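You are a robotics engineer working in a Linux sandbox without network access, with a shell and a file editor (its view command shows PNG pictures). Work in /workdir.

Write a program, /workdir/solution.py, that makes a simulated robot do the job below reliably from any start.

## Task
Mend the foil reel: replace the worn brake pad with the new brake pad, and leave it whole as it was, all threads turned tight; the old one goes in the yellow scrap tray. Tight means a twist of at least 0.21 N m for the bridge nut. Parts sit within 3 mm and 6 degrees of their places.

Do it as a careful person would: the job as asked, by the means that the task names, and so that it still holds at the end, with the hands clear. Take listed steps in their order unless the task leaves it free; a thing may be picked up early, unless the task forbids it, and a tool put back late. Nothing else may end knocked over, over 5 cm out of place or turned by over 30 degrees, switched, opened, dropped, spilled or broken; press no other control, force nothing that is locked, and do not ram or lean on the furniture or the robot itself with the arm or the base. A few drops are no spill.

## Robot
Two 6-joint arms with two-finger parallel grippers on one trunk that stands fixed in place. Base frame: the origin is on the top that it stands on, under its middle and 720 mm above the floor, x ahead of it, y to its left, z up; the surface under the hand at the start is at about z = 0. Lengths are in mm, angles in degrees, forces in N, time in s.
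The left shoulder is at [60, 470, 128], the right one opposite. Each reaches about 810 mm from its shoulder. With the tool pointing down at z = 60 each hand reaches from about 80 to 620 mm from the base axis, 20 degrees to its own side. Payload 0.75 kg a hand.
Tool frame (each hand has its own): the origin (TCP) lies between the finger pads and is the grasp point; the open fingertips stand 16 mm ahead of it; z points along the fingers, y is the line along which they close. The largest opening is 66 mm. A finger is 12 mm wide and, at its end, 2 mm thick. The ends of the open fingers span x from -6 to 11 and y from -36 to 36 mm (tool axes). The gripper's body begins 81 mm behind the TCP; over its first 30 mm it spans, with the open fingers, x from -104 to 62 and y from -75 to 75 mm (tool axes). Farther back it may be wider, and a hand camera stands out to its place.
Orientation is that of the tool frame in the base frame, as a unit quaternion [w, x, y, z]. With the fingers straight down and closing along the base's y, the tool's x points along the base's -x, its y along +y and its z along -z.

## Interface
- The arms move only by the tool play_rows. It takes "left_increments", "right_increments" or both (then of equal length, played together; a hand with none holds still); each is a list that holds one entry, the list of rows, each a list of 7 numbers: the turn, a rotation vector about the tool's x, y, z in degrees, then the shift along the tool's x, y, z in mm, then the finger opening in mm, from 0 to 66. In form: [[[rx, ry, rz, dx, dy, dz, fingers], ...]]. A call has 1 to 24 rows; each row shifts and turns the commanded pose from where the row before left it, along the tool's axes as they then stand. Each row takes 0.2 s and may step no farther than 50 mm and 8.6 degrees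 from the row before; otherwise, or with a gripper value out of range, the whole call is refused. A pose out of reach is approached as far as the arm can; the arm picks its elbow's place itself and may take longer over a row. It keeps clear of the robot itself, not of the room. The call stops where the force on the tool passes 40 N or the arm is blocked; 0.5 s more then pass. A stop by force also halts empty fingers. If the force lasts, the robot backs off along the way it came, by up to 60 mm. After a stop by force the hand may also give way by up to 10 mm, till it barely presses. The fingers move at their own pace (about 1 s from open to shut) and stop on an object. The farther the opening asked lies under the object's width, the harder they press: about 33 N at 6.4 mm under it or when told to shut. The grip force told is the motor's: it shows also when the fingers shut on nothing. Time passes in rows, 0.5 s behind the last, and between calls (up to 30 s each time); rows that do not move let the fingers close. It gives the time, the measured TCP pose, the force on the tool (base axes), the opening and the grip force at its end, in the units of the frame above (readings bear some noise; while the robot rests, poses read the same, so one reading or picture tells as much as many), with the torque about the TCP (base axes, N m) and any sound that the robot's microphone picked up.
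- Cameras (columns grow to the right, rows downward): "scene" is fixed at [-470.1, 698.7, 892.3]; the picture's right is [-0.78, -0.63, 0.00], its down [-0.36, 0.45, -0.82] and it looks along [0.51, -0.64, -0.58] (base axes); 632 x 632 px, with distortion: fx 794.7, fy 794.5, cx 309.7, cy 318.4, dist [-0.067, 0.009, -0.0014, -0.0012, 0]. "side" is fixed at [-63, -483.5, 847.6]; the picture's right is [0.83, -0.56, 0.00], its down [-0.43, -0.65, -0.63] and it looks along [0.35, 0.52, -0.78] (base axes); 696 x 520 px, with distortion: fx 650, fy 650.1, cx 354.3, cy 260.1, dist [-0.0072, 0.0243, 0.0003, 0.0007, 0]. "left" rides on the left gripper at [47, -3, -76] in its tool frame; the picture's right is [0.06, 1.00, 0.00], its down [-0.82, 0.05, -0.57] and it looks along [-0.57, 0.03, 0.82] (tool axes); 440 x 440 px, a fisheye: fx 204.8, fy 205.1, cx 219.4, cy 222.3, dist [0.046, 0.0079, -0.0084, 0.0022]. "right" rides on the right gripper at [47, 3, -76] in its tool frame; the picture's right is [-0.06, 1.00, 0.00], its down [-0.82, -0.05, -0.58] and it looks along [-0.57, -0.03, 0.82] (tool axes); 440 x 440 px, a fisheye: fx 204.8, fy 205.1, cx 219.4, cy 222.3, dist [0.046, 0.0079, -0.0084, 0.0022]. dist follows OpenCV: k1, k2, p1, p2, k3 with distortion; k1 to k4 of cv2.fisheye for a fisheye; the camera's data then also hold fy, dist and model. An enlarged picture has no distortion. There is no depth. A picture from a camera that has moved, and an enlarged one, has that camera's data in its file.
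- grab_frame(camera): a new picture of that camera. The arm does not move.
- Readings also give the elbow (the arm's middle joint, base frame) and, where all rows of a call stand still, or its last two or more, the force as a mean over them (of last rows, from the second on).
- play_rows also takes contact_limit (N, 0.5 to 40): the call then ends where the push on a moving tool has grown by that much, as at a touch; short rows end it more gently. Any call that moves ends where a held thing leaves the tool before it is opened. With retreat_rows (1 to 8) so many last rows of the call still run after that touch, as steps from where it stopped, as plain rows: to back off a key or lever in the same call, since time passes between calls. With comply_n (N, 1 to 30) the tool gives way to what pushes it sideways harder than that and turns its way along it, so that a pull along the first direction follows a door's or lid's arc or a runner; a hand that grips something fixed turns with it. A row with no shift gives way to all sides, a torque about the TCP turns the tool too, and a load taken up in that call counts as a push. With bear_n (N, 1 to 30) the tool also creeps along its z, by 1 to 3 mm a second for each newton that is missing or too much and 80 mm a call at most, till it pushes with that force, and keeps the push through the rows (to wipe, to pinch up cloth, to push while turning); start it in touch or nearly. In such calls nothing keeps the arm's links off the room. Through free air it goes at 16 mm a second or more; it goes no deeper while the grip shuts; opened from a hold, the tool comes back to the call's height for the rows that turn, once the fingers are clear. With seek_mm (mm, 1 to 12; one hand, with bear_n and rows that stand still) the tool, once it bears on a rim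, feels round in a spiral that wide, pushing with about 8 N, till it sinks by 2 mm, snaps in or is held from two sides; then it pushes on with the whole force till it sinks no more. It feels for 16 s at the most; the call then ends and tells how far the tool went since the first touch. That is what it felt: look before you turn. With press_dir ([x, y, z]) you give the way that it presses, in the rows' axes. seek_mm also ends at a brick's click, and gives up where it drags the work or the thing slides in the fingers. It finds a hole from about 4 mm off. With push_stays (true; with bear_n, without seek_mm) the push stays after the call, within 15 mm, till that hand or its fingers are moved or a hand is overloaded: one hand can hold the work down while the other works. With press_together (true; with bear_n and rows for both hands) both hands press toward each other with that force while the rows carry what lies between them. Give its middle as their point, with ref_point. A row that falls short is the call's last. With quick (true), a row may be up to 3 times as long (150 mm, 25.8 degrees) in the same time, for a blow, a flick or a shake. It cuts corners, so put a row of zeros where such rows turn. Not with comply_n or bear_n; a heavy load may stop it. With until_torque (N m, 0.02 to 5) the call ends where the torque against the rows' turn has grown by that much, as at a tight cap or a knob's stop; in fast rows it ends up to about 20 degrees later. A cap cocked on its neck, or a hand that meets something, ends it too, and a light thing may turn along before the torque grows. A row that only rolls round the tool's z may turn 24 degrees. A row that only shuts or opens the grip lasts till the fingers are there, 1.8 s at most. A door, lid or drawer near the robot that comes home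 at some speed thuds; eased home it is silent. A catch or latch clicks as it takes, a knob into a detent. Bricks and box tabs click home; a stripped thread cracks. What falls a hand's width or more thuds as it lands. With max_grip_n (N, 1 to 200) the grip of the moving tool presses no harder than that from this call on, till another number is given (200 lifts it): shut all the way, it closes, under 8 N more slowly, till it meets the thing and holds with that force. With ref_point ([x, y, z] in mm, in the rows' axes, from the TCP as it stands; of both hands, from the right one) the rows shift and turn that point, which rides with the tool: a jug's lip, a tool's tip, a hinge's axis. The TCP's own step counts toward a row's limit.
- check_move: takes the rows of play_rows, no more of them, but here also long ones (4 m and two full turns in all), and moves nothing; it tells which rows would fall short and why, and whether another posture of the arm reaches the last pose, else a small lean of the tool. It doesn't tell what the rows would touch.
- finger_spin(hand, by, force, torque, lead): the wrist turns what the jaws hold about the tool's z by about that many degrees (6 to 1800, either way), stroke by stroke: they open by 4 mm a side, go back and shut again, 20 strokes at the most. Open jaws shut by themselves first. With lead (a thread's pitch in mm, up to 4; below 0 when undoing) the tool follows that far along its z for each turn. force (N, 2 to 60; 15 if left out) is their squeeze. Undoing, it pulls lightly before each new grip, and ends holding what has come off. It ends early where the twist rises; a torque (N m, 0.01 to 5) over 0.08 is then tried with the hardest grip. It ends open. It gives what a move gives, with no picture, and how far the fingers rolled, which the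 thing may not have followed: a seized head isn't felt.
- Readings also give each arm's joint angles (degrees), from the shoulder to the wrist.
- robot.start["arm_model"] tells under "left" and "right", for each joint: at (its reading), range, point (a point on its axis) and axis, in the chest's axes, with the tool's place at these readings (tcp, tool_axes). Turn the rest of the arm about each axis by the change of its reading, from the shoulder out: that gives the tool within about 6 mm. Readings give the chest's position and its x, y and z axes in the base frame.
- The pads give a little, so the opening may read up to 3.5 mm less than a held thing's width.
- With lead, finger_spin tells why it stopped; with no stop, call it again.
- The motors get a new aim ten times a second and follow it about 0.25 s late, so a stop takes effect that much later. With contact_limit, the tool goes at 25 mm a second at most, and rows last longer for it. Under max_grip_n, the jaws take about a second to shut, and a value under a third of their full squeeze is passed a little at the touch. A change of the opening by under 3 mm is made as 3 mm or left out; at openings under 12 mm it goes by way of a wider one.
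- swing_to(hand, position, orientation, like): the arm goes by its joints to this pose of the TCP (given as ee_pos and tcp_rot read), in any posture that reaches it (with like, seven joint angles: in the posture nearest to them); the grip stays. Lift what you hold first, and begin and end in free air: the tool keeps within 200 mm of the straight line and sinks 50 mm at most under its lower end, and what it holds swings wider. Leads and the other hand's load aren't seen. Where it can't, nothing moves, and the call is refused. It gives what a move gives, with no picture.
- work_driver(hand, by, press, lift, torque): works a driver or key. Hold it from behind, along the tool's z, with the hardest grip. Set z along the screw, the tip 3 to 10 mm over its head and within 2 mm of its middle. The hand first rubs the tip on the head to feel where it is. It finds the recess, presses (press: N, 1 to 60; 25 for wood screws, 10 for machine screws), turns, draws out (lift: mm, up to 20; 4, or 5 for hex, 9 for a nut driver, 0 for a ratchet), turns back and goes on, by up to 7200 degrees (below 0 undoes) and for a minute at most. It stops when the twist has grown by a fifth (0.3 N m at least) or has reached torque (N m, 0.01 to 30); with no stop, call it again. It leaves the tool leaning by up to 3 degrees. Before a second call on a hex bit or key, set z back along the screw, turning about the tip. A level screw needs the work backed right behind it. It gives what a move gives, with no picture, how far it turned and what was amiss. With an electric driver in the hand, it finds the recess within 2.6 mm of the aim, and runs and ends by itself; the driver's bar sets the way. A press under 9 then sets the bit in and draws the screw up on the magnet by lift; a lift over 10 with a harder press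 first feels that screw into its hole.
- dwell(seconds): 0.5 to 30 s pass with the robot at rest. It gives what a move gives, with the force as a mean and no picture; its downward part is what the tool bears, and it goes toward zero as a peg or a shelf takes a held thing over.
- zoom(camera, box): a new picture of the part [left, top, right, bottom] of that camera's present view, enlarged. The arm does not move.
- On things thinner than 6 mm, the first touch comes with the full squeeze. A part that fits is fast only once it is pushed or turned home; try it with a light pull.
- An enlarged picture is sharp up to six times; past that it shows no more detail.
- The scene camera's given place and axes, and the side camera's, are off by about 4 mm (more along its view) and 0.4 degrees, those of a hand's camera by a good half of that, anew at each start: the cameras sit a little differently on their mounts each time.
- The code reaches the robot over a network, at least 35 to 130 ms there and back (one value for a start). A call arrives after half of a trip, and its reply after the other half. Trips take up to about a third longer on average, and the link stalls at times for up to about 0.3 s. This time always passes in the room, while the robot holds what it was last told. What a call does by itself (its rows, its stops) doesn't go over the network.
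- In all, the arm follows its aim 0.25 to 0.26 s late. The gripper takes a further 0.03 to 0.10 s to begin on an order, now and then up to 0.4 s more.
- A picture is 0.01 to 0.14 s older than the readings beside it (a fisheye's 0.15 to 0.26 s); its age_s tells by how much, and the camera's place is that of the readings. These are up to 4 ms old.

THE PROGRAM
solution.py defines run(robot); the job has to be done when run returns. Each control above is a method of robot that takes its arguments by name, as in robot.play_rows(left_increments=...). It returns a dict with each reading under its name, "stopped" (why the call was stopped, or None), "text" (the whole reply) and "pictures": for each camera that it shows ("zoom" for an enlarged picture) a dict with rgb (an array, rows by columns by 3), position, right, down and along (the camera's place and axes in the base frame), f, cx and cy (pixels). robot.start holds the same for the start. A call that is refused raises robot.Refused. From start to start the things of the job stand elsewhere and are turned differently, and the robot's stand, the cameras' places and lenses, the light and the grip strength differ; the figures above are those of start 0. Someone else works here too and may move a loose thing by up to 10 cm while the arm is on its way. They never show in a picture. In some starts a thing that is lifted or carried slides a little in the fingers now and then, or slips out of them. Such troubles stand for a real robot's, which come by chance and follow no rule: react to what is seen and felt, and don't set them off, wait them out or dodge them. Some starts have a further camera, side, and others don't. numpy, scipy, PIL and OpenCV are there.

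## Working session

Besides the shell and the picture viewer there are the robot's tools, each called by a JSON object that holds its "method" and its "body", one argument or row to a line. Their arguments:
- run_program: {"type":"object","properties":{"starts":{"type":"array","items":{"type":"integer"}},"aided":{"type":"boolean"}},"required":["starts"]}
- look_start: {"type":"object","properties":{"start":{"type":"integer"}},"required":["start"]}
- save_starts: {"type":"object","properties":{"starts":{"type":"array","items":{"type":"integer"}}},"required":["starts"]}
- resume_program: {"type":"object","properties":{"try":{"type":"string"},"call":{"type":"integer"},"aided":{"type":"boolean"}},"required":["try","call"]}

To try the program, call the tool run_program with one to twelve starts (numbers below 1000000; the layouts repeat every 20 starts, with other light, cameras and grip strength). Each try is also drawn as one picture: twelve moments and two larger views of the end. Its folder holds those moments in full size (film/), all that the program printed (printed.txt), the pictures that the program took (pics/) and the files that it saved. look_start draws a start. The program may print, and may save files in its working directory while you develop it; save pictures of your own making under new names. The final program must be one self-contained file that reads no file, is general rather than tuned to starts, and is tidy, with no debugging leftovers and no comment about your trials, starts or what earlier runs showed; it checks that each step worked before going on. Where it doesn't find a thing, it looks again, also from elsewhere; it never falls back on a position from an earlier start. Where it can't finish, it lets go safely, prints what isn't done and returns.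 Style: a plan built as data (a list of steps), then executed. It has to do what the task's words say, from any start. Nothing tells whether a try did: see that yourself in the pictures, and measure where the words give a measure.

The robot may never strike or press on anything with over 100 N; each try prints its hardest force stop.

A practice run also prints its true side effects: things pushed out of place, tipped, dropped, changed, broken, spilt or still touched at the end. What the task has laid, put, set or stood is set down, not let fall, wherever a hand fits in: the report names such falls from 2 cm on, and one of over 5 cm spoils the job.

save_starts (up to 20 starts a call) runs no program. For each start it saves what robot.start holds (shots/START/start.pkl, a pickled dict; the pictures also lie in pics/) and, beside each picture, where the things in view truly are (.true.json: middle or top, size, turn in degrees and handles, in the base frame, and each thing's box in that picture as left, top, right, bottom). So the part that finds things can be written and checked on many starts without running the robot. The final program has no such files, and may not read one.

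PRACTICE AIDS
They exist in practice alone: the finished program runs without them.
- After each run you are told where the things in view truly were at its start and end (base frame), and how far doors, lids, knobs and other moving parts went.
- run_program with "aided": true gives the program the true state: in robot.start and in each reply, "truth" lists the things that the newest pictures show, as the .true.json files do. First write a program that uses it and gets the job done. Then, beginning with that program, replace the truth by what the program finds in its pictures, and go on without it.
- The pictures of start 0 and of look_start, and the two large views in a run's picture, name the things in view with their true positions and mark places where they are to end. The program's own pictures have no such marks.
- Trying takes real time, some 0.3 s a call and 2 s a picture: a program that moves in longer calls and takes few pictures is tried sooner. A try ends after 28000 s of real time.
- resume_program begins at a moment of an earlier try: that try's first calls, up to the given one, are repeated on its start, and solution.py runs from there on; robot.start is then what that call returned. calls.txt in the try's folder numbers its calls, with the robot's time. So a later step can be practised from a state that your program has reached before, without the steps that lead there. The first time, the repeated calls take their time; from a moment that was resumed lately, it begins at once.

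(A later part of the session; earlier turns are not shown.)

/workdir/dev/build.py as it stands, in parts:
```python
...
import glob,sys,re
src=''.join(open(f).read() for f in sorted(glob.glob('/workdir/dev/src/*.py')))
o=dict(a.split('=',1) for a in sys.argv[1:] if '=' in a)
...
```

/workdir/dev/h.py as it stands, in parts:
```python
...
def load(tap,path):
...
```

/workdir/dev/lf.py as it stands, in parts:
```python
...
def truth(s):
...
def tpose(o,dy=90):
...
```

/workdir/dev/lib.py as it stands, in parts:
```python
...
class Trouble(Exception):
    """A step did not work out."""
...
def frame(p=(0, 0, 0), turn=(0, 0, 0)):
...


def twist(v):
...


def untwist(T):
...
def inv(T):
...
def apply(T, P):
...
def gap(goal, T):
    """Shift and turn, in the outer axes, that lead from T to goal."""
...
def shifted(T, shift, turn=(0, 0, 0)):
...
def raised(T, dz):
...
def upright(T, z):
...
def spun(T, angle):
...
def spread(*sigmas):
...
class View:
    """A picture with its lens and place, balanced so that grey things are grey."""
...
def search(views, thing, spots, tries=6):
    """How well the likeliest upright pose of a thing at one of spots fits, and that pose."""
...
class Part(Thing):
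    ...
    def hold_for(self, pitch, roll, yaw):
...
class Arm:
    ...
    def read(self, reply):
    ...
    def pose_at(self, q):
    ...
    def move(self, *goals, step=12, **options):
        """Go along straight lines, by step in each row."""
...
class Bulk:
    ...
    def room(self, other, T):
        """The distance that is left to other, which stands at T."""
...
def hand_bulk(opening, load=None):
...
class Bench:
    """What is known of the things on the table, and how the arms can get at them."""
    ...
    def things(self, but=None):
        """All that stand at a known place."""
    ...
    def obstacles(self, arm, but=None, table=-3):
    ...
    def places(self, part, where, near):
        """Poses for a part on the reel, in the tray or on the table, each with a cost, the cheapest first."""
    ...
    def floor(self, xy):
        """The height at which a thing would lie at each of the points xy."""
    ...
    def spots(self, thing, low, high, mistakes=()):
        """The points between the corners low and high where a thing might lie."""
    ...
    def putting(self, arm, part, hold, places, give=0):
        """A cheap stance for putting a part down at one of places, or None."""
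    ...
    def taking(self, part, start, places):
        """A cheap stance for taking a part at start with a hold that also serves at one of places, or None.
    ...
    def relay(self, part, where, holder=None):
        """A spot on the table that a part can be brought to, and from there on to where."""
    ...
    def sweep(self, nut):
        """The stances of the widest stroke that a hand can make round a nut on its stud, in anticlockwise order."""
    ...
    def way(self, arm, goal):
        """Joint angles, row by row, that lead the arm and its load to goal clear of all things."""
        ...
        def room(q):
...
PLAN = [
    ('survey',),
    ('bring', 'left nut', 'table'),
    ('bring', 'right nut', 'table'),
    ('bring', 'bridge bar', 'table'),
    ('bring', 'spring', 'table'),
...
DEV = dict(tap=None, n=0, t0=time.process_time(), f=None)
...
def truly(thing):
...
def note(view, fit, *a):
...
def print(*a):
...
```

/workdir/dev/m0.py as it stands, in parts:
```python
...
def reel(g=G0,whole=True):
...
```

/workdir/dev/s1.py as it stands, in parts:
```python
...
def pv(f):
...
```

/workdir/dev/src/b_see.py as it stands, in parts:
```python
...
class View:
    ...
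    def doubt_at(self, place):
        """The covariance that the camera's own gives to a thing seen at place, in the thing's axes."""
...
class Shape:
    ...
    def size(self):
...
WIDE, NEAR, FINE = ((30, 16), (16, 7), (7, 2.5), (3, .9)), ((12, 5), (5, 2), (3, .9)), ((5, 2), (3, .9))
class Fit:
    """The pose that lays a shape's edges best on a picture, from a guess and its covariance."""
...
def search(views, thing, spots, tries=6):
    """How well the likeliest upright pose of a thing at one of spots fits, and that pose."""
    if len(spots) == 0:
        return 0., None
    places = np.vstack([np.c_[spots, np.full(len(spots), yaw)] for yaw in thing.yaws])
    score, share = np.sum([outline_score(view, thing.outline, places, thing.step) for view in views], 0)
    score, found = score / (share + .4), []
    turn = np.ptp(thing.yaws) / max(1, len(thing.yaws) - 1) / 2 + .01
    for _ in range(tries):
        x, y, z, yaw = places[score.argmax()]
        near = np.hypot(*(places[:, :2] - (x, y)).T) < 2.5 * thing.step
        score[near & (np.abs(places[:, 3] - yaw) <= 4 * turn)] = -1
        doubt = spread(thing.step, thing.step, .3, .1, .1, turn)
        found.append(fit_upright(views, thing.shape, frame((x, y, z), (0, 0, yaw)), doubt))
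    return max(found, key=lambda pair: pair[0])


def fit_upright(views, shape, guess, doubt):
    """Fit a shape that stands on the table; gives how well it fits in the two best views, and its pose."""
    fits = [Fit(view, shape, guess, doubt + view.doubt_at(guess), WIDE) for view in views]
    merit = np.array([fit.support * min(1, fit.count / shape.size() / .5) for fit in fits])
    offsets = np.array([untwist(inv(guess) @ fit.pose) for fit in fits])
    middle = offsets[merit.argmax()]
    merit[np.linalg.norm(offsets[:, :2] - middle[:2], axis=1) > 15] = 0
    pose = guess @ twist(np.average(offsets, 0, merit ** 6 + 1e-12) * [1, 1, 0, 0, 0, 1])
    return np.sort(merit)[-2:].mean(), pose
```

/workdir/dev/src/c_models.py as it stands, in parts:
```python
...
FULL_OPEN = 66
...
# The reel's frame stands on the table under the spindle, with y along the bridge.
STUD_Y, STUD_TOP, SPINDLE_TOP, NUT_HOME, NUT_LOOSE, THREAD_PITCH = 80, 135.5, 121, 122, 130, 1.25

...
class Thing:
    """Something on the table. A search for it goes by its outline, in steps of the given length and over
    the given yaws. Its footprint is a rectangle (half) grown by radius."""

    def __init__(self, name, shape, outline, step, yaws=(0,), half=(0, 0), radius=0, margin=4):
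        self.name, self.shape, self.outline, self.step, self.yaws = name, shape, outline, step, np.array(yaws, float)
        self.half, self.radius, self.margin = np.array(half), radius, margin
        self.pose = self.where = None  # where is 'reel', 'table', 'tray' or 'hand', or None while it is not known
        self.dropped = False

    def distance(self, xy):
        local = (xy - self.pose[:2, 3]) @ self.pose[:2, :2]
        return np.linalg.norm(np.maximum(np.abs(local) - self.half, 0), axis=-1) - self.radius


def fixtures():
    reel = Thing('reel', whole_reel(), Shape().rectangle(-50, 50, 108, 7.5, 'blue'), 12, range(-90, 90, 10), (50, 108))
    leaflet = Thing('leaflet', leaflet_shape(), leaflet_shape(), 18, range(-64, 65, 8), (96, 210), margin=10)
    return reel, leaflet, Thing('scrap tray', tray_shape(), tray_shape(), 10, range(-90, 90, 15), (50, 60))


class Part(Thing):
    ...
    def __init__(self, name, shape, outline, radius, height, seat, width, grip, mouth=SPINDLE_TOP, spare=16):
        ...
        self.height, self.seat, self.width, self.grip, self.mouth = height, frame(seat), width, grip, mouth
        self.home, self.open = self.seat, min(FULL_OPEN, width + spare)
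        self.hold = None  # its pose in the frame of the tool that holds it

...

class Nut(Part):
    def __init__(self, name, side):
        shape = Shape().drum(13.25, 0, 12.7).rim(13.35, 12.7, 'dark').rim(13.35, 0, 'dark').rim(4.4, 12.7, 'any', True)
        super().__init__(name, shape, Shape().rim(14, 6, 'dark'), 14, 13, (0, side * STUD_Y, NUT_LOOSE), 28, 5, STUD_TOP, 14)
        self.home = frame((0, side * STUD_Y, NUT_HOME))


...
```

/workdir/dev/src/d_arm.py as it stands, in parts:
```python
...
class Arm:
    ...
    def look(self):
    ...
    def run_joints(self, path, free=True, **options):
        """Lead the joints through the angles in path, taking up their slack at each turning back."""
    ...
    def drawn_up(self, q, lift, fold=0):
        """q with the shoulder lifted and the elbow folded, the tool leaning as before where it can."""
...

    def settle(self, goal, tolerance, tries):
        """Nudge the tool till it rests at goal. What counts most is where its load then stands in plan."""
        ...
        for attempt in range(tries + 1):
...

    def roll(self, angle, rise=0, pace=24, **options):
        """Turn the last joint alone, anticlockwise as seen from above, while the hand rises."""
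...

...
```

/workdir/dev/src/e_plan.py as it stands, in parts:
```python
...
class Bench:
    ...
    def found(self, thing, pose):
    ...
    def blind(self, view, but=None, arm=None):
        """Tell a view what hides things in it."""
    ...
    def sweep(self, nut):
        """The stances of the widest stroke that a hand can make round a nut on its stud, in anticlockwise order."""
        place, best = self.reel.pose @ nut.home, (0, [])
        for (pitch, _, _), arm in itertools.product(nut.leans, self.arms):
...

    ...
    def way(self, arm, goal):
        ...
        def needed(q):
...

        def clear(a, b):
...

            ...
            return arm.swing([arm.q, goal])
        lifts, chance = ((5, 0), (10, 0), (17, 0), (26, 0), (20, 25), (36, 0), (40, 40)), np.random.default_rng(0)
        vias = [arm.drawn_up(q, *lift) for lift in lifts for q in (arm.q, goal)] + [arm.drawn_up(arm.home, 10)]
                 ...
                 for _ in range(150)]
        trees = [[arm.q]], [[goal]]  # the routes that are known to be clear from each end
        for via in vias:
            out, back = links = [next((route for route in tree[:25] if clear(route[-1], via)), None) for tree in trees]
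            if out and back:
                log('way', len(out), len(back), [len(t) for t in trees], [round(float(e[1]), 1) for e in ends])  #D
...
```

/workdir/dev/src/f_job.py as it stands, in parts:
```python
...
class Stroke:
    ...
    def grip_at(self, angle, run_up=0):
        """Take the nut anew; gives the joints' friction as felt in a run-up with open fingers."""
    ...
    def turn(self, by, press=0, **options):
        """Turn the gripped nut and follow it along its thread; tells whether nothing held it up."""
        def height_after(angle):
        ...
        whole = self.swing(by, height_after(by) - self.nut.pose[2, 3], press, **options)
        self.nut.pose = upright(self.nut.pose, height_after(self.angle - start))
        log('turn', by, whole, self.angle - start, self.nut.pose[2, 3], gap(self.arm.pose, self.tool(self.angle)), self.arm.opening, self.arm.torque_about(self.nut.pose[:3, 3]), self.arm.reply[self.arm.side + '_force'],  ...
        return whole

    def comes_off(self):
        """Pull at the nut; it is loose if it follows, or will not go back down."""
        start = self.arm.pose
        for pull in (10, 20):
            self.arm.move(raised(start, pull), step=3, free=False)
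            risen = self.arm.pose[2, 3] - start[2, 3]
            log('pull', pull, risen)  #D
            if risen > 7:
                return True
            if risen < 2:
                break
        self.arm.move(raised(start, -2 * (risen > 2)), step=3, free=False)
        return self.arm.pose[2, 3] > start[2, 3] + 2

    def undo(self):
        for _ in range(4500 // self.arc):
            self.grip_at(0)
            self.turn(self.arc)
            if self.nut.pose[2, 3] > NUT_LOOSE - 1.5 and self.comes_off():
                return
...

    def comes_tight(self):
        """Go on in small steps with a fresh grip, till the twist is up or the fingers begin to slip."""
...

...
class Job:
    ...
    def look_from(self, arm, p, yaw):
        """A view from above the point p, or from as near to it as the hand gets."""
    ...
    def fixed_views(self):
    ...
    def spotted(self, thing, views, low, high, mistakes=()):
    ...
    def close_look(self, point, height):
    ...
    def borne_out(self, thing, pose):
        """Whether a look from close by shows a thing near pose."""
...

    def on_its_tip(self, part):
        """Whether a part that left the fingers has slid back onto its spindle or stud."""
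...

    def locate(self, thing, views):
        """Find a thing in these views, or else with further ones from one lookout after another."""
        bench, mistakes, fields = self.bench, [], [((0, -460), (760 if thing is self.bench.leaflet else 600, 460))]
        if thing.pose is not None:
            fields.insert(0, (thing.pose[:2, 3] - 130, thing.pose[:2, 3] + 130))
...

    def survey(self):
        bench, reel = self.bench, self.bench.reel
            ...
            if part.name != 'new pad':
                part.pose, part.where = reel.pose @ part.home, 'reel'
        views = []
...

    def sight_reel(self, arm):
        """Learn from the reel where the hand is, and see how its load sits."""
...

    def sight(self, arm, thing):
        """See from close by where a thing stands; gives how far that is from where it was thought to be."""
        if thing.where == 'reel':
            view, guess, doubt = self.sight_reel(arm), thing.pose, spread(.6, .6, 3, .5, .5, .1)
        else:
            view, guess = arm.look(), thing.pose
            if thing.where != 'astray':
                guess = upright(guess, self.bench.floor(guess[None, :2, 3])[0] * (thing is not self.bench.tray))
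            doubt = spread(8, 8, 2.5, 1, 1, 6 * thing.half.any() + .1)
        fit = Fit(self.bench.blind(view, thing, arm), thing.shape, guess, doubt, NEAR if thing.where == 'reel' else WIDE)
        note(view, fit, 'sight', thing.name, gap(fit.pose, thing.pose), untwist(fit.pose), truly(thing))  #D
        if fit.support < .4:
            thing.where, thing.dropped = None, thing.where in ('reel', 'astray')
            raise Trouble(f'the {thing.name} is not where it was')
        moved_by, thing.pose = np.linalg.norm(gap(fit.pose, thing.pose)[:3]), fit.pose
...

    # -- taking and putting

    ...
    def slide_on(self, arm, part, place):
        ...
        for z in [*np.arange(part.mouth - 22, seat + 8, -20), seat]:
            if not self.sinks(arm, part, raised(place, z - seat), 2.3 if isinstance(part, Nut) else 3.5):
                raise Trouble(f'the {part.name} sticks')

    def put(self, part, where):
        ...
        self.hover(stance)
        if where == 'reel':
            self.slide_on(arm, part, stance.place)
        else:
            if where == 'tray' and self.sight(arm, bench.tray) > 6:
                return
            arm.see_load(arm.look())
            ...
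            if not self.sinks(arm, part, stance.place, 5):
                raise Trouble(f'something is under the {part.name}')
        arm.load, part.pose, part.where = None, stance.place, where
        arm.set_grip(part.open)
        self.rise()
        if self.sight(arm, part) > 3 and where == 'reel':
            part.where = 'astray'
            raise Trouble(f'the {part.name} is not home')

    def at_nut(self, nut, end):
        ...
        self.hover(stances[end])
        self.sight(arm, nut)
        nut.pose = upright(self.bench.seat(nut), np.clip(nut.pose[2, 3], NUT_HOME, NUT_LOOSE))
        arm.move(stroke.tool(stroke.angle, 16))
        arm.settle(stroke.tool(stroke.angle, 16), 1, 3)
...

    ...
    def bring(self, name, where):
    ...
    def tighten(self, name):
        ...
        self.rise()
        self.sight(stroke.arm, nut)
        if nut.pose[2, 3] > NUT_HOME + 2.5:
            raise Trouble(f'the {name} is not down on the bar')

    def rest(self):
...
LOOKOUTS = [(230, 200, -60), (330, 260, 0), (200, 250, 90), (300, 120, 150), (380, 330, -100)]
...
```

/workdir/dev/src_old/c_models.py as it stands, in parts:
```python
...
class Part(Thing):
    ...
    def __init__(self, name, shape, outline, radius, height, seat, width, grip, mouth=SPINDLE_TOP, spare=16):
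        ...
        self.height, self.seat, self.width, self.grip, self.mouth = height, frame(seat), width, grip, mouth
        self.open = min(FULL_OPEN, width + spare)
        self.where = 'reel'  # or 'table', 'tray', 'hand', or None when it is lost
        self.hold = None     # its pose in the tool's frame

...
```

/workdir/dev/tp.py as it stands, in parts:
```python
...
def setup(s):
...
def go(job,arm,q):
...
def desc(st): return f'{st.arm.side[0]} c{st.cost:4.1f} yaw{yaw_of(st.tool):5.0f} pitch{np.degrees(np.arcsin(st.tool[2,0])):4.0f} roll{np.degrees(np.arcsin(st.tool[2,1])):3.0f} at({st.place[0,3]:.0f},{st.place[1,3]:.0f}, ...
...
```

```bash
cd /workdir; cp -r dev/src dev/src_023; python - <<'E'
import re
def sub(f,a,b,n=1):
    p='/workdir/dev/src/'+f; s=open(p).read()
    assert s.count(a)==n,(f,a,s.count(a)); open(p,'w').write(s.replace(a,b))
# nut height by counted turns
sub('c_models.py',"80, 135.5, 121, 122, 130, 1.25","80, 135.5, 121, 122, 129.5, 1.25")
sub('c_models.py',"        self.home, self.open = self.seat, min(FULL_OPEN, width + spare)\n","        self.open = min(FULL_OPEN, width + spare)\n")
sub('c_models.py','''class Nut(Part):
    def __init__(self, name, side):
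''','''class Nut(Part):
    """Its seat rises and sinks with the turns that it is given."""

    def __init__(self, name, side):
''')
sub('c_models.py',"(0, side * STUD_Y, NUT_LOOSE), 28, 5, STUD_TOP, 14)\n        self.home = frame((0, side * STUD_Y, NUT_HOME))\n","(0, side * STUD_Y, NUT_HOME), 28, 5, STUD_TOP, 14)\n")
sub('e_plan.py',"place, best = self.reel.pose @ nut.home, (0, [])","place, best = upright(self.seat(nut), NUT_HOME), (0, [])")
sub('f_job.py',"part.pose, part.where = reel.pose @ part.home, 'reel'","part.pose, part.where = bench.seat(part), 'reel'")
sub('f_job.py',"""        self.nut.pose = upright(self.nut.pose, height_after(self.angle - start))
""","""        self.nut.seat[2, 3] = self.nut.pose[2, 3] = height_after(self.angle - start)
""")
a=open('dev/src/f_job.py').read()
i,j=a.index("    def comes_off(self):"),a.index("    def comes_tight(self):")
a=a[:i]+'''    def comes_off(self):
        """Pull lightly at the nut; it is loose if it follows."""
        start = self.arm.pose
        self.arm.move(raised(start, 10), step=3, free=False)
        log('pull', 10, self.arm.pose[2, 3] - start[2, 3])  #D
        if self.arm.pose[2, 3] > start[2, 3] + 3.2:
            return True
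        self.arm.move(start, step=3, free=False)
        return False

    def undo(self):
        for _ in range(4500 // self.arc):
            self.grip_at(0)
            self.turn(self.arc)
            if self.nut.pose[2, 3] >= NUT_LOOSE and self.comes_off():
                return
        raise Trouble(f'the {self.nut.name} does not come off')

'''+a[j:]
i,j=a.index("    def on_its_tip(self, part):"),a.index("    def survey(self):")
a=a[:i]+'''    def on_its_tip(self, arm, part, certainty):
        """Look for a part along its spindle or stud, and note whether it is on its seat or caught above it."""
        seat, view = self.bench.seat(part), self.bench.blind(self.sight_reel(arm), part)
        fits = [Fit(view, part.shape, raised(seat, z), spread(.8, .8, 3, 2, 2, .3))
                for z in np.arange(0, part.mouth - seat[2, 3] + 3, 7)]
        fit = max(fits, key=lambda fit: fit.support * (fit.count > 25) + .1 * (fit is fits[0]))
        note(view, fit, 'tip', part.name, gap(fit.pose, seat), truly(part))  #D
        if fit.support < certainty:
            part.where, part.dropped = None, True
        elif np.linalg.norm(gap(fit.pose, seat)[:3]) > 6.5:
            part.pose, part.where = fit.pose, 'astray'
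        else:
            part.pose, part.where = seat, 'reel'
        return part.where is not None

    def check_seat(self, arm, part):
        self.on_its_tip(arm, part, .4)
        if part.where != 'reel':
            raise Trouble(f'the {part.name} is not on its seat')

    def locate(self, thing, hand_views):
        """Find a thing in the fixed cameras' views and these, or else with more from one lookout after another."""
        bench, mistakes = self.bench, []
        fields = [((0, -460), (760 if thing is bench.leaflet else 600, 460))]
        if thing.pose is not None:
            fields.insert(0, (thing.pose[:2, 3] - 130, thing.pose[:2, 3] + 130))
        if thing.dropped and bench.reel.distance(thing.pose[:2, 3]) < 10:
            arm, _ = self.close_look(bench.seat(thing)[:2, 3], 190)
            if self.on_its_tip(arm, thing, .55):
                return
        for lookout in [None, *itertools.product(LOOKOUTS, self.arms)]:
            if lookout:
                (x, y, yaw), arm = lookout
                hand_views = hand_views[-3:] + [self.look_from(arm, (x, arm.sign * y, 230), arm.sign * yaw)]
            views = hand_views + self.fixed_views()
            for field in fields:
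                quality, pose = self.spotted(thing, views, *field, mistakes)
                if thing.large and quality > .5:
                    return bench.found(thing, pose)
                if not thing.large and quality > .3:
                    if self.borne_out(thing, pose):
                        return
                    mistakes.append(pose)
        raise Trouble(f'the {thing.name} is nowhere to be seen')

'''+a[j:]
open('dev/src/f_job.py','w').write(a)
E
grep -n "def sight" -A20 dev/src/f_job.py | head -5
```

```text
231:    def sight_reel(self, arm):
232-        """Learn from the reel where the hand is, and see how its load sits."""
233-        view, reel = arm.look(), self.bench.reel
234-        if not arm.learn(self.bench.blind(view, reel, arm), self.bench.stand, reel.pose):
235-            raise Trouble(f'the {arm.side} hand does not see the reel')
```

```bash
cd /workdir; cat > dev/ed.py <<'E'
def sub(f,a,b,n=1):
    p='/workdir/dev/src/'+f; s=open(p).read()
    assert s.count(a)==n,(f,a,s.count(a)); open(p,'w').write(s.replace(a,b))
def cut(f,a,b,new):
    p='/workdir/dev/src/'+f; s=open(p).read()
    assert s.count(a)==1,(f,a,s.count(a)); i=s.index(a); j=s.index(b,i+1) if b else len(s)
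    open(p,'w').write(s[:i]+new+s[j:])
E
python - <<'E'
import sys; sys.path.insert(0,'/workdir/dev')
from ed import *
F='f_job.py'
sub(F,'''    def locate(self, thing, hand_views):
        """Find a thing in the fixed cameras' views and these, or else with more from one lookout after another."""
        bench, mistakes = self.bench, []
''','''    def locate(self, thing, views):
        """Find a thing in these views, or else in new ones from one lookout after another."""
        bench, mistakes, hand_views = self.bench, [], []
''')
sub(F,'''                hand_views = hand_views[-3:] + [self.look_from(arm, (x, arm.sign * y, 230), arm.sign * yaw)]
            views = hand_views + self.fixed_views()
''','''                hand_views.append(self.look_from(arm, (x, arm.sign * y, 230), arm.sign * yaw))
                views = hand_views[-3:] + self.fixed_views()
''')
cut(F,"    def sight(self, arm, thing):","    # -- taking and putting",'''    def sight(self, arm, thing):
        """See from close by where a loose thing lies; gives how far that is from where it was thought to be."""
        view, guess = self.bench.blind(arm.look(), thing, arm), thing.pose
        if thing.where != 'astray':
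            guess = upright(guess, self.bench.floor(guess[None, :2, 3])[0] * (thing is not self.bench.tray))
        fit = Fit(view, thing.shape, guess, spread(8, 8, 2.5, 1, 1, 6 * thing.half.any() + .1), WIDE)
        note(view, fit, 'sight', thing.name, gap(fit.pose, thing.pose), untwist(fit.pose), truly(thing))  #D
        if fit.support < .4:
            thing.where, thing.dropped = None, thing.where == 'astray'
            raise Trouble(f'the {thing.name} is not where it was')
        moved_by, thing.pose = np.linalg.norm(gap(fit.pose, thing.pose)[:3]), fit.pose
        return moved_by

''')
sub(F,"2.3 if isinstance(part, Nut) else 3.5","2.8 if isinstance(part, Nut) else 3.5")
sub(F,'''                raise Trouble(f'something is under the {part.name}')
''','''                raise Trouble(f'something is under the {part.name}')
            arm.ease()
''')
sub(F,'''        if self.sight(arm, part) > 3 and where == 'reel':
            part.where = 'astray'
            raise Trouble(f'the {part.name} is not home')
''','''        if where == 'reel':
            self.check_seat(arm, part)
        else:
            self.sight(arm, part)
''')
sub(F,'''        self.sight(arm, nut)
        nut.pose = upright(self.bench.seat(nut), np.clip(nut.pose[2, 3], NUT_HOME, NUT_LOOSE))
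''','''        self.check_seat(arm, nut)
''')
sub(F,'''        self.sight(stroke.arm, nut)
        if nut.pose[2, 3] > NUT_HOME + 2.5:
            raise Trouble(f'the {name} is not down on the bar')
''','''        self.check_seat(stroke.arm, nut)
        if nut.pose[2, 3] > NUT_HOME + 3:
            self.bring(name, 'table')
            raise Trouble(f'the {name} jammed before it was down on the bar')
''')
sub('d_arm.py','''    def roll(self, angle''','''    def ease(self):
        """Stop pressing on what the tool has met."""
        self.run_joints([self.q], free=False)

    def roll(self, angle''')
sub('b_see.py',"found.append(fit_upright(views, thing.shape, frame((x, y, z), (0, 0, yaw)), doubt))","found.append(fit_upright(views, thing, frame((x, y, z), (0, 0, yaw)), doubt))")
cut('b_see.py',"def fit_upright(",None,'''def fit_upright(views, thing, guess, doubt):
    """Fit a thing that stands on the table; gives how well it fits in its best views, and its pose."""
    fits = [Fit(view, thing.shape, guess, doubt + view.doubt_at(guess), WIDE) for view in views]
    merit = np.array([fit.support * min(1, fit.count / thing.shape.size() / .5) for fit in fits])
    offsets = np.array([untwist(inv(guess) @ fit.pose) for fit in fits])
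    middle = offsets[merit.argmax()]
    merit[np.linalg.norm(offsets[:, :2] - middle[:2], axis=1) > 15] = 0
    pose = guess @ twist(np.average(offsets, 0, merit ** 6 + 1e-12) * [1, 1, 0, 0, 0, 1])
    return np.sort(merit)[-1 if thing.large else -2:].mean(), pose
''')
sub('c_models.py',"        self.half, self.radius, self.margin = np.array(half), radius, margin\n","        self.half, self.radius, self.margin, self.large = np.array(half), radius, margin, max(half) > 100\n")
E
python dev/build.py lib; cat dev/ts.py | head -40; ls runs/023_start1*/pics/00[4-9]_s*.png
```

```text
from lf import *
import time
sel=[int(a) for a in sys.argv[2:]] or range(20); cams=sys.argv[1].split(',')
for s in sel:
    st=start(s); d=truth(s); V=[View(st['pictures'][c]) for c in cams if c in st['pictures']]; out=f'{s:3d} {len(V)}'
    for th,n in zip(fixtures(),('bridge bar','leaflet','yellow scrap tray','new brake pad')):
        t=time.time(); q,P=search(V,th,(0,-340),(760 if th.name=='leaflet' else 560,340)); g=gap(P,tpose(d[n]))
        yaw=(g[5]+90)%180-90 if th.name!='new pad' else 0
        out+=f' | {th.name[:4]} {q:.2f} {g[0]:5.0f}{g[1]:5.0f}{yaw:5.1f} {time.time()-t:.1f}s'+('  ' if np.hypot(*g[:2])<20 else '!!')
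        if th.name=='reel':
            for v in V:
                f=Fit(v,th.shape,P,v.doubt_at(P),WIDE)
                if f.support>.5: v.pose=P@inv(f.pose)@v.pose; v.doubt=PLACED_CAMERA
    print(out,flush=True)
runs/023_start100/pics/007_scene.png
runs/023_start100/pics/008_side.png
runs/023_start102/pics/006_scene.png
runs/023_start102/pics/007_side.png
runs/023_start108/pics/008_scene.png
runs/023_start108/pics/009_side.png
runs/023_start111/pics/006_scene.png
runs/023_start111/pics/007_side.png
runs/023_start112/pics/007_scene.png
runs/023_start112/pics/008_side.png
runs/023_start114/pics/006_scene.png
runs/023_start114/pics/007_side.png
runs/023_start115/pics/006_scene.png
runs/023_start115/pics/007_side.png
runs/023_start119/pics/006_scene.png
runs/023_start119/pics/007_side.png
```

```bash
cd /workdir; cat > dev/s2.py <<'E'
import sys,glob; sys.path.insert(0,'/workdir/dev')
from s1 import *
import lf
w=sys.stdout.write
cases=[(int(r.split('start')[1]),[pv(sorted(glob.glob(r+f'/pics/*_{c}.png'))[1][:-4]) for c in ('scene','side') if glob.glob(r+f'/pics/*_{c}.png')]) for r in sorted(glob.glob('/workdir/runs/02[23]_start*'))]
cases+=[(s,[View(p) for c,p in lf.start(s)['pictures'].items() if c in('scene','side')]) for s in range(20)]
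for s,V in cases:
    d=lf.truth(s%20); b=Bench([]); out=f'{s:4d}'
    for th,n in ((b.reel,'bridge bar'),(b.leaflet,'leaflet')):
        T=lf.tpose(d[n]); sp=b.spots(th,(0,-460),(760 if th is b.leaflet else 600,460))
        for v in V:
            q,P=search([v],th,sp); g=gap(P,T); far=sp[np.linalg.norm(sp[:,:2]-T[:2,3],axis=1)>60]
            q2,P2=search([v],th,far); 
            out+=f' | {th.name[:4]} {q:.2f} {np.hypot(*g[:2]):4.0f} (false {q2:.2f} {np.hypot(*gap(P2,T)[:2]):4.0f})'
    w(out+'\n'); sys.stdout.flush()
E
timeout 560 python dev/s2.py
```

```text
   0 | reel 0.70   17 (false 0.23   86) | reel 0.77    2 (false 0.30   80) | leaf 0.80   12 (false 0.80   12) | leaf 0.76    8 (false 0.49  130)
  12 | reel 0.71    4 (false 0.24  152) | reel 0.72    6 (false 0.21   83) | leaf 0.83    4 (false 0.47  190) | leaf 0.85    9 (false 0.29  171)
  19 | reel 0.60   10 (false 0.31  180) | reel 0.66   12 (false 0.26   65) | leaf 0.68    6 (false 0.59   29) | leaf 0.75    3 (false 0.49  120)
   6 | reel 0.65   16 (false 0.26   76) | reel 0.67    9 (false 0.33   87) | leaf 0.71    8 (false 0.53  190) | leaf 0.41  143 (false 0.43   71)
 100 | reel 0.66   21 (false 0.29   72) | reel 0.69    8 (false 0.24  130) | leaf 0.68   14 (false 0.45   55) | leaf 0.52    3 (false 0.43   29)
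 102 | reel 0.73    7 (false 0.21  131) | reel 0.76    8 (false 0.25  116) | leaf 0.82    4 (false 0.25  415) | leaf 0.78    0 (false 0.54  123)
 108 | reel 0.66    8 (false 0.66    8) | reel 0.75    3 (false 0.25   85) | leaf 0.68   11 (false 0.41  113) | leaf 0.83    6 (false 0.48   93)
 111 | reel 0.66    7 (false 0.66    6) | reel 0.25   13 (false 0.16  446) | leaf 0.56    5 (false 0.43  191) | leaf 0.74    2 (false 0.30  267)
 112 | reel 0.72    7 (false 0.20  111) | reel 0.74    2 (false 0.24   80) | leaf 0.83    2 (false 0.54   73) | leaf 0.86    2 (false 0.42   77)
 114 | reel 0.71    9 (false 0.22  147) | reel 0.70    8 (false 0.20   86) | leaf 0.77    4 (false 0.43   69) | leaf 0.78    2 (false 0.55  186)
 115 | reel 0.75    7 (false 0.18   70) | reel 0.75   13 (false 0.27   81) | leaf 0.83    7 (false 0.35  411) | leaf 0.78    8 (false 0.28  418)
 119 | reel 0.66    4 (false 0.22   83) | reel 0.72    3 (false 0.26   67) | leaf 0.65    9 (false 0.44   60) | leaf 0.70    9 (false 0.27   31)
   0 | reel 0.69   15 (false 0.69   15) | reel 0.73    2 (false 0.19   68) | leaf 0.41  487 (false 0.41  487) | leaf 0.59    9 (false 0.32  607)
   1 | reel 0.76   10 (false 0.27   81) | reel 0.70    4 (false 0.25   71) | leaf 0.82    6 (false 0.36   50) | leaf 0.51   30 (false 0.49   36)
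   2 | reel 0.71    6 (false 0.23   80) | reel 0.75    3 (false 0.20   49) | leaf 0.65    2 (false 0.33  334) | leaf 0.33  549 (false 0.33  549)
   3 | reel 0.70    8 (false 0.26   66) | reel 0.44    5 (false 0.23   95) | leaf 0.56   10 (false 0.26   49) | leaf 0.58    5 (false 0.29  351)
   4 | reel 0.61    5 (false 0.27   51) | reel 0.66    4 (false 0.24   54) | leaf 0.21  186 (false 0.21  186) | leaf 0.55   10 (false 0.31   95)
   5 | reel 0.68    7 (false 0.28   65) | reel 0.66    8 (false 0.66    6) | leaf 0.68    1 (false 0.50  117) | leaf 0.46   20 (false 0.37  109)
   6 | reel 0.63   15 (false 0.25   78) | reel 0.66   12 (false 0.33   80) | leaf 0.63    9 (false 0.35  329) | leaf 0.37  133 (false 0.37  133)
   7 | reel 0.69   11 (false 0.23  112) | reel 0.69    6 (false 0.24   71) | leaf 0.65    7 (false 0.24  149) | leaf 0.41  452 (false 0.41  452)
   8 | reel 0.74   20 (false 0.27   89) | reel 0.67   12 (false 0.27  126) | leaf 0.61   13 (false 0.27  352) | leaf 0.46   12 (false 0.38   82)
   9 | reel 0.67   10 (false 0.25   81) | reel 0.68   10 (false 0.28   81) | leaf 0.39   58 (false 0.43   30) | leaf 0.37  479 (false 0.37  479)
  10 | reel 0.68    7 (false 0.22  166) | reel 0.61    4 (false 0.27  123) | leaf 0.44  377 (false 0.44  377) | leaf 0.55   10 (false 0.41  112)
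  11 | reel 0.72    8 (false 0.20   84) | reel 0.73    1 (false 0.22  108) | leaf 0.64    5 (false 0.44  190) | leaf 0.41  522 (false 0.41  522)
  12 | reel 0.61    4 (false 0.25   69) | reel 0.71    6 (false 0.23   85) | leaf 0.83    4 (false 0.34  621) | leaf 0.85    9 (false 0.34  443)
  13 | reel 0.73    5 (false 0.20  168) | reel 0.71   10 (false 0.29   81) | leaf 0.79    4 (false 0.79    4) | leaf 0.66    1 (false 0.36  289)
  14 | reel 0.67    7 (false 0.19   78) | reel 0.70    7 (false 0.20   92) | leaf 0.53  208 (false 0.53  208) | leaf 0.41  368 (false 0.41  368)
  15 | reel 0.71    4 (false 0.26   79) | reel 0.69   11 (false 0.29   76) | leaf 0.78    5 (false 0.44   52) | leaf 0.80    4 (false 0.41  176)
  16 | reel 0.74    9 (false 0.73    9) | reel 0.73    9 (false 0.28  134) | leaf 0.75   14 (false 0.33  193) | leaf 0.44   26 (false 0.42  129)
  17 | reel 0.75    7 (false 0.28    8) | reel 0.67    2 (false 0.28   82) | leaf 0.40  184 (false 0.40  184) | leaf 0.82    8 (false 0.45  287)
  18 | reel 0.69    5 (false 0.23   76) | reel 0.71    8 (false 0.25   89) | leaf 0.66    5 (false 0.26   60) | leaf 0.67   13 (false 0.48  223)
  19 | reel 0.60   10 (false 0.27  163) | reel 0.67   12 (false 0.26   64) | leaf 0.63    5 (false 0.28  441) | leaf 0.41  210 (false 0.41  210)
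```

```bash
cd /workdir; python - <<'E'
import sys; sys.path.insert(0,'/workdir/dev')
from ed import *
sub('b_see.py',"np.sort(merit)[-1 if thing.large else -2:].mean()","np.sort(merit)[-thing.witnesses:].mean()")
sub('c_models.py',"        self.half, self.radius, self.margin, self.large = np.array(half), radius, margin, max(half) > 100\n","        self.half, self.radius, self.margin, self.witnesses = np.array(half), radius, margin, witnesses\n")
sub('c_models.py',"half=(0, 0), radius=0, margin=4):","half=(0, 0), radius=0, margin=4, witnesses=2):")
sub('c_models.py',"range(-90, 90, 10), (50, 108))","range(-90, 90, 10), (50, 108),\n                 witnesses=1)")
sub('c_models.py','''the given yaws. Its footprint is a rectangle (half) grown by radius."""''','''the given yaws, and counts so many views as witnesses. Its footprint is a rectangle (half) grown by radius."""''')
sub('f_job.py','''                if thing.large and quality > .5:
                    return bench.found(thing, pose)
                if not thing.large and quality > .3:
''','''                if thing in (bench.reel, bench.leaflet):
                    if quality > .47:
                        return bench.found(thing, pose)
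                elif quality > .3:
''')
E
python dev/build.py lib; cat dev/tp.py; cat runs/023_start108/checkpoints.txt | sed -n 11,14p; python dev/seq.py 023_start108 380 386 left
```

```text
# offline planner test on the true layouts
from lf import *
import lib,time
class R: Refused=KeyError
def setup(s):
    r=R(); r.start=start(s); d=truth(s); job=Job(r); b=job.bench
    for th,n in ((b.reel,'bridge bar'),(b.leaflet,'leaflet'),(b.tray,'yellow scrap tray'),(b.parts['new pad'],'new brake pad')):
        th.pose,th.where=tpose(d[n]),'table'
    for p in b.parts.values():
        if p.name!='new pad': p.pose,p.where=b.reel.pose@p.home,'reel'
    for a in job.arms: a.q=a.home.copy()
    return job
def go(job,arm,q):
    n=0
    for o in job.arms:
        if o is not arm and o.away: n+=len(job.bench.way(o,o.home)); o.q=o.home.copy()
    n+=len(job.bench.way(arm,q)); arm.q=q.copy(); return n
def desc(st): return f'{st.arm.side[0]} c{st.cost:4.1f} yaw{yaw_of(st.tool):5.0f} pitch{np.degrees(np.arcsin(st.tool[2,0])):4.0f} roll{np.degrees(np.arcsin(st.tool[2,1])):3.0f} at({st.place[0,3]:.0f},{st.place[1,3]:.0f},{yaw_of(st.place):.0f})'
def sim(s,job=None,out=print):
    job=job or setup(s); b=job.bench; T0=time.process_time()
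    for step in PLAN[1:-1]:
        t=time.process_time(); part=b.parts[step[1]]; msg=f'{s:2d} {" ".join(step):26s}'
        try:
            if step[0]=='tighten' or (isinstance(part,Nut) and part.where=='reel'):
                sw=b.sweep(part); st=sw[-1 if step[0]=='tighten' else 0]; n=go(job,st.arm,st.hover); msg+=f' sweep {10*len(sw)-10} {desc(st)} r{n}'
                if step[0]=='tighten': part.pose=b.reel.pose@part.home; out(msg+f' {time.process_time()-t:.1f}s'); continue
                st=sw[-1]; arm=st.arm; arm.q=st.hover; arm.load,part.where,part.hold=part,'hand',inv(st.tool)@st.place
            goal=step[2]
            while part.where!=goal:
                if part.where!='hand':
                    st=b.taking(part,part.pose,b.places(part,goal,part.pose)) or b.taking(part,part.pose,b.relay(part,goal))
                    arm=st.arm; arm.grip=arm.opening=part.open; n=go(job,arm,st.hover); msg+=f' take {desc(st)} r{n}'
                    arm.load,part.where,part.hold=part,'hand',inv(st.tool)@part.pose
                arm.grip,arm.opening=part.width-9,part.width; where=goal
                st=b.putting(arm,part,part.hold,b.places(part,where,part.pose),2)
                if not st: where,st='table',b.putting(arm,part,part.hold,b.relay(part,where,arm),2); msg+=' RELAY'
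                n=go(job,arm,st.hover); msg+=f' | put {desc(st)} r{n}'
                arm.load,part.pose,part.where=None,st.place,where; arm.grip=arm.opening=part.open
        except Trouble as e:
            out(msg+' FAIL '+str(e)); return False
        out(msg+f' {time.process_time()-t:.1f}s')
    out(f'{s} total {time.process_time()-T0:.0f}s'); return True
if __name__=='__main__':
    for s in map(int,sys.argv[1:]): sim(s)
11 call 335
12 call 361
13 call 399
14 call 434
380 play_rows {'left': 1}  634.5 [435.7, 206.3, 20.6] [32.5, 31.0, 0.0, 85.9, 6.5, 67.4, 82.6] [3.8, -2.3, -1.5] 44.1
381 play_rows {'left': 1}  635.4 [436.5, 205.0, 20.5] [32.5, 31.0, 0.0, 85.9, 6.5, 67.1, 82.6] [7.6, -5.0, -2.8] 44.1
382 play_rows {'left': 1, 'max_grip_n': 200}  637.1 [436.7, 204.8, 20.6] [32.6, 31.0, 0.0, 85.9, 6.5, 66.9, 82.6] [8.3, -5.3, -0.2] 26.6
383 play_rows {'left': 9}  639.5 [436.5, 204.7, 89.7] [32.6, 25.9, 0.0, 80.3, 6.1, 77.5, 84.2] [0.5, 0.7, -4.8] 26.6
384 grab_frame {'camera': 'left'}      
385 dwell {'seconds': 1}  659.2 [437.4, 203.3, 94.9] [32.7, 25.5, 0.0, 80.0, 6.0, 77.6, 84.2] [2.0, -0.9, -1.2] 26.6
386 dwell {'seconds': 1}  677.8 [437.5, 202.7, 97.1] [32.8, 25.2, 0.0, 79.9, 6.0, 77.6, 84.3] [1.6, -0.6, -0.9] 26.6
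```

```bash
cd /workdir; sed -i 's/p.pose,p.where=b.reel.pose@p.home/p.pose,p.where=b.seat(p)/; s/part.pose=b.reel.pose@part.home/part.seat[2,3]=NUT_HOME; part.pose=b.seat(part)/; s/st=sw\[-1\]; arm=st.arm;/part.seat[2,3]=NUT_LOOSE; st=sw[-1]; arm=st.arm;/' dev/tp.py; cat > dev/s3.py <<'E'
import sys; sys.path.insert(0,'/workdir/dev')
from lib import *
import lib; lib.DEV['echo']=1
n,job=H.load(None,'/workdir/runs/023_start108/ck_12.pkl'); b=job.bench
arm=job.arms[0]; p=b.parts['flange']; p.pose=frame((436.1,198.4,0))
hold=p.hold_for(8,0,0); tool=spun(p.pose,50)@inv(hold)
arm.q=np.array([32.6,25.9,80.3,6.1,77.5,84.2]); arm.load=p; p.where='hand'; p.hold=hold; arm.grip=19; arm.opening=26.6
print(untwist(arm.pose),untwist(b.leaflet.pose))
for g in ([73.8,34.5,50.0,5.2,93.0,128.0],[73.3,38.0,43.8,6.5,98.5,108.2],[74.7,32.1,54.2,3.0,88.9,148.5]):
    t=time.time()
    try: print(len(b.way(arm,np.array(g))),time.time()-t)
    except Trouble as e: print(e,time.time()-t)
ob=b.obstacles(arm,table=30); hand=hand_bulk(27,p)
for d in np.eye(6):
    print(d,[round(float(ob.room(hand,arm.pose_at(arm.q+k*d))),1) for k in (-20,-10,-5,-2,0,2,5,10,20)])
E
python dev/s3.py
```

```text
[ 437.71  199.69   91.07   72.97 -156.65    5.3 ] [396.75 -75.04   0.     0.     0.     0.96]
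PRINT [437.7 199.7 91.1 73.0 -156.6 5.3] [396.7 -75.0 0.0 0.0 0.0 1.0]
the left arm has no free way 36.30489253997803
PRINT the left arm has no free way 36.30
the left arm has no free way 39.128902196884155
PRINT the left arm has no free way 39.13
the left arm has no free way 38.564576148986816
PRINT the left arm has no free way 38.56
[1. 0. 0. 0. 0. 0.] [-30.7, -5.1, 5.6, 13.9, 7.9, -4.0, -21.9, -40.6, -28.0]
PRINT [1.0 0.0 0.0 0.0 0.0 0.0] [-30.7, -5.1, 5.6, 13.9, 7.9, -4.0, -21.9, -40.6, -28.0]
[0. 1. 0. 0. 0. 0.] [24.5, 16.7, 8.5, 4.3, 7.9, 7.4, -1.0, -43.6, -64.2]
PRINT [0.0 1.0 0.0 0.0 0.0 0.0] [24.5, 16.7, 8.5, 4.3, 7.9, 7.4, -1.0, -43.6, -64.2]
[0. 0. 1. 0. 0. 0.] [-13.9, -7.4, -0.2, 4.7, 7.9, 9.3, 8.9, -7.5, -46.8]
PRINT [0.0 0.0 1.0 0.0 0.0 0.0] [-13.9, -7.4, -0.2, 4.7, 7.9, 9.3, 8.9, -7.5, -46.8]
[0. 0. 0. 1. 0. 0.] [-0.1, 9.4, 14.6, 10.4, 7.9, 4.8, -0.0, -8.9, -38.6]
PRINT [0.0 0.0 0.0 1.0 0.0 0.0] [-0.1, 9.4, 14.6, 10.4, 7.9, 4.8, -0.0, -8.9, -38.6]
[0. 0. 0. 0. 1. 0.] [-11.4, -1.9, 3.1, 6.1, 7.9, 7.4, 6.4, 8.5, 18.0]
PRINT [0.0 0.0 0.0 0.0 1.0 0.0] [-11.4, -1.9, 3.1, 6.1, 7.9, 7.4, 6.4, 8.5, 18.0]
[0. 0. 0. 0. 0. 1.] [-0.1, 6.1, 6.8, 7.5, 7.9, 7.1, 5.5, 3.2, -0.0]
PRINT [0.0 0.0 0.0 0.0 0.0 1.0] [-0.1, 6.1, 6.8, 7.5, 7.9, 7.1, 5.5, 3.2, -0.0]
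```

```bash
cd /workdir; python - <<'E'
import sys; sys.path.insert(0,'/workdir/dev')
from ed import *
cut('e_plan.py',"        lifts, chance = ((5, 0)","            if out and back:",'''        trees = [[arm.q]], [[goal]]  # the routes that are known to be clear from each end
        for via in filter(lambda via: room(via) > needed(via), arm.detours(goal)):
            out, back = links = [next((route for route in tree[:25] if clear(route[-1], via)), None) for tree in trees]
''')
sub('d_arm.py','''    def settle(self, goal''','''    def detours(self, goal):
        """Joint angles by way of which the arm might get to goal, the plainest first."""
        for lift in ((5, 0), (10, 0), (17, 0), (26, 0), (20, 25), (36, 0), (40, 40)):
            yield from (self.drawn_up(q, *lift) for q in (self.q, goal))
        yield self.drawn_up(self.home, 10)
        chance = np.random.default_rng(0)
        for _ in range(80):
            yield self.drawn_up(self.q + chance.random(6) * (goal - self.q), *chance.uniform((0, -20), (50, 45)))
            for q in (self.q, goal):
                yield self.drawn_up(q + chance.normal(0, (4, 0, 0, 5, 5, 15)), *chance.uniform((0, -5), (12, 12)))

    def settle(self, goal''')
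E
python dev/build.py lib; python dev/s3.py | grep -v PRINT | head -8; (timeout 500 python dev/tp.py 0 2 5 8 11 | grep -E "total|FAIL") & (timeout 500 python dev/tp.py 15 19 14 17 12 | grep -E "total|FAIL"); wait
```

```text
[ 437.71  199.69   91.07   72.97 -156.65    5.3 ] [396.75 -75.04   0.     0.     0.     0.96]
way 1 3 [1, 27] [6.4, 24.4]
26 2.3618111610412598
way 1 3 [1, 28] [6.4, 24.6]
26 2.2283577919006348
way 1 2 [1, 27] [6.4, 24.1]
28 2.613536834716797
[1. 0. 0. 0. 0. 0.] [-30.7, -5.1, 5.6, 13.9, 7.9, -4.0, -21.9, -40.6, -28.0]
15 total 22s
19 total 19s
14 total 11s
17 total 14s
12 total 12s
0 total 17s
2 total 19s
5 total 12s
8 total 15s
11 total 16s
```

```bash
cd /workdir; cat > dev/tq.py <<'E'
# planner stress test: the part to be picked is moved by up to 10 cm
from tp import *
import copy
w=lambda s:(sys.stdout.write(s+'\n'),sys.stdout.flush())
def bring(job,part,goal):
    b=job.bench; msg=''
    for _ in range(4):
        if part.where==goal: return msg
        if part.where!='hand':
            st=b.taking(part,part.pose,b.places(part,goal,part.pose)) or b.taking(part,part.pose,b.relay(part,goal))
            arm=st.arm; arm.grip=arm.opening=part.open; n=go(job,arm,st.hover); msg+=f' take {desc(st)} r{n}'
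            arm.load,part.where,part.hold=part,'hand',inv(st.tool)@part.pose
        arm.grip,arm.opening=part.width-9,part.width; where=goal
        st=b.putting(arm,part,part.hold,b.places(part,where,part.pose),2)
        if not st: where,st='table',b.putting(arm,part,part.hold,b.relay(part,where,arm),2); msg+=' RELAY'
        n=go(job,arm,st.hover); msg+=f' | put {desc(st)} r{n}'
        arm.load,part.pose,part.where=None,st.place,where; arm.grip=arm.opening=part.open
    raise Trouble('loop')
def sim2(s,N=3):
    job=setup(s); rng=np.random.default_rng(s); bad=tot=0
    for a in job.arms: a.robot=None
    job.robot=None
    for step in PLAN[1:-1]:
        b=job.bench; part=b.parts[step[1]]
        if step[0]=='tighten': part.seat[2,3]=NUT_HOME; part.pose=b.seat(part); continue
        if isinstance(part,Nut) and part.where=='reel':
            st=b.sweep(part)[-1]; arm=st.arm; go(job,arm,st.hover); part.seat[2,3]=NUT_LOOSE; arm.load,part.where,part.hold=part,'hand',inv(st.tool)@st.place
        if part.where=='table':
            for k in range(N):
                j=copy.deepcopy(job); p=j.bench.parts[part.name]
                for _ in range(100):
                    a=rng.uniform(0,6.283); T=shifted(p.pose,rng.uniform(50,100)*np.array([np.cos(a),np.sin(a),0]))
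                    pts=apply(T,np.c_[np.linspace(-p.half,p.half,9),np.zeros(9)])[:,:2]
                    sp=min([t.distance(pts).min() for t in j.bench.things(p)]+[np.linalg.norm(pts,axis=1).min()-55]+[np.linalg.norm(pts-x.chain.shoulder[:2],axis=1).min()-110 for x in j.arms])-p.radius
                    if sp>15: break
                p.pose=T; tot+=1; t=time.time()
                try: bring(j,p,step[2])
                except Trouble as e: bad+=1; w(f'{s} {part.name} {part.pose[:2,3].round()} -> {T[:2,3].round()} space {sp:.0f}: {e} {time.time()-t:.0f}s')
        bring(job,part,step[2])
    w(f'{s} bad {bad} of {tot}')
if __name__=='__main__':
    for s in map(int,sys.argv[1:]): sim2(s)
E
(timeout 570 python dev/tq.py 0 2 5 8 11 1 3 7 9 10 > /tmp/a.txt 2>&1) & (timeout 570 python dev/tq.py 15 19 14 17 12 4 6 13 16 18 > /tmp/b.txt 2>&1); wait; cat /tmp/a.txt /tmp/b.txt
```

```text
Traceback (most recent call last):
  File "/workdir/dev/tq.py", line 42, in <module>
    for s in map(int,sys.argv[1:]): sim2(s)
                                    ~~~~^^^
  File "/workdir/dev/tq.py", line 39, in sim2
    bring(job,part,step[2])
    ~~~~~^^^^^^^^^^^^^^^^^^
  File "/workdir/dev/tq.py", line 13, in bring
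    arm.grip,arm.opening=part.width-9,part.width; where=goal
    ^^^
UnboundLocalError: cannot access local variable 'arm' where it is not associated with a value
Traceback (most recent call last):
  File "/workdir/dev/tq.py", line 42, in <module>
    for s in map(int,sys.argv[1:]): sim2(s)
                                    ~~~~^^^
  File "/workdir/dev/tq.py", line 39, in sim2
    bring(job,part,step[2])
    ~~~~~^^^^^^^^^^^^^^^^^^
  File "/workdir/dev/tq.py", line 13, in bring
    arm.grip,arm.opening=part.width-9,part.width; where=goal
    ^^^
UnboundLocalError: cannot access local variable 'arm' where it is not associated with a value
```

```bash
cd /workdir; sed -i "s/        arm.grip,arm.opening=part.width-9,part.width; where=goal/        arm=next(a for a in job.arms if a.load is part); arm.grip,arm.opening=part.width-9,part.width; where=goal/" dev/tq.py
(timeout 570 python dev/tq.py 0 2 5 8 11 1 3 7 9 10 > /tmp/a.txt 2>&1) & (timeout 570 python dev/tq.py 15 19 14 17 12 4 6 13 16 18 > /tmp/b.txt 2>&1); wait; cat /tmp/a.txt /tmp/b.txt
```

```text
0 bad 0 of 24
2 bad 0 of 24
5 bad 0 of 24
8 bad 0 of 24
11 bad 0 of 24
1 bad 0 of 24
3 bad 0 of 24
7 bad 0 of 24
9 bad 0 of 24
10 bad 0 of 24
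15 new pad [ 39. 197.] -> [  7. 112.] space 32: there is no way to bring the new pad to the reel 1s
15 new pad [ 39. 197.] -> [-13. 172.] space 69: there is no way to bring the new pad to the reel 1s
15 bad 2 of 24
19 bad 0 of 24
14 bad 0 of 24
17 bad 0 of 24
12 bad 0 of 24
4 bad 0 of 24
6 bad 0 of 24
13 bad 0 of 24
16 bad 0 of 24
18 bad 0 of 24
```

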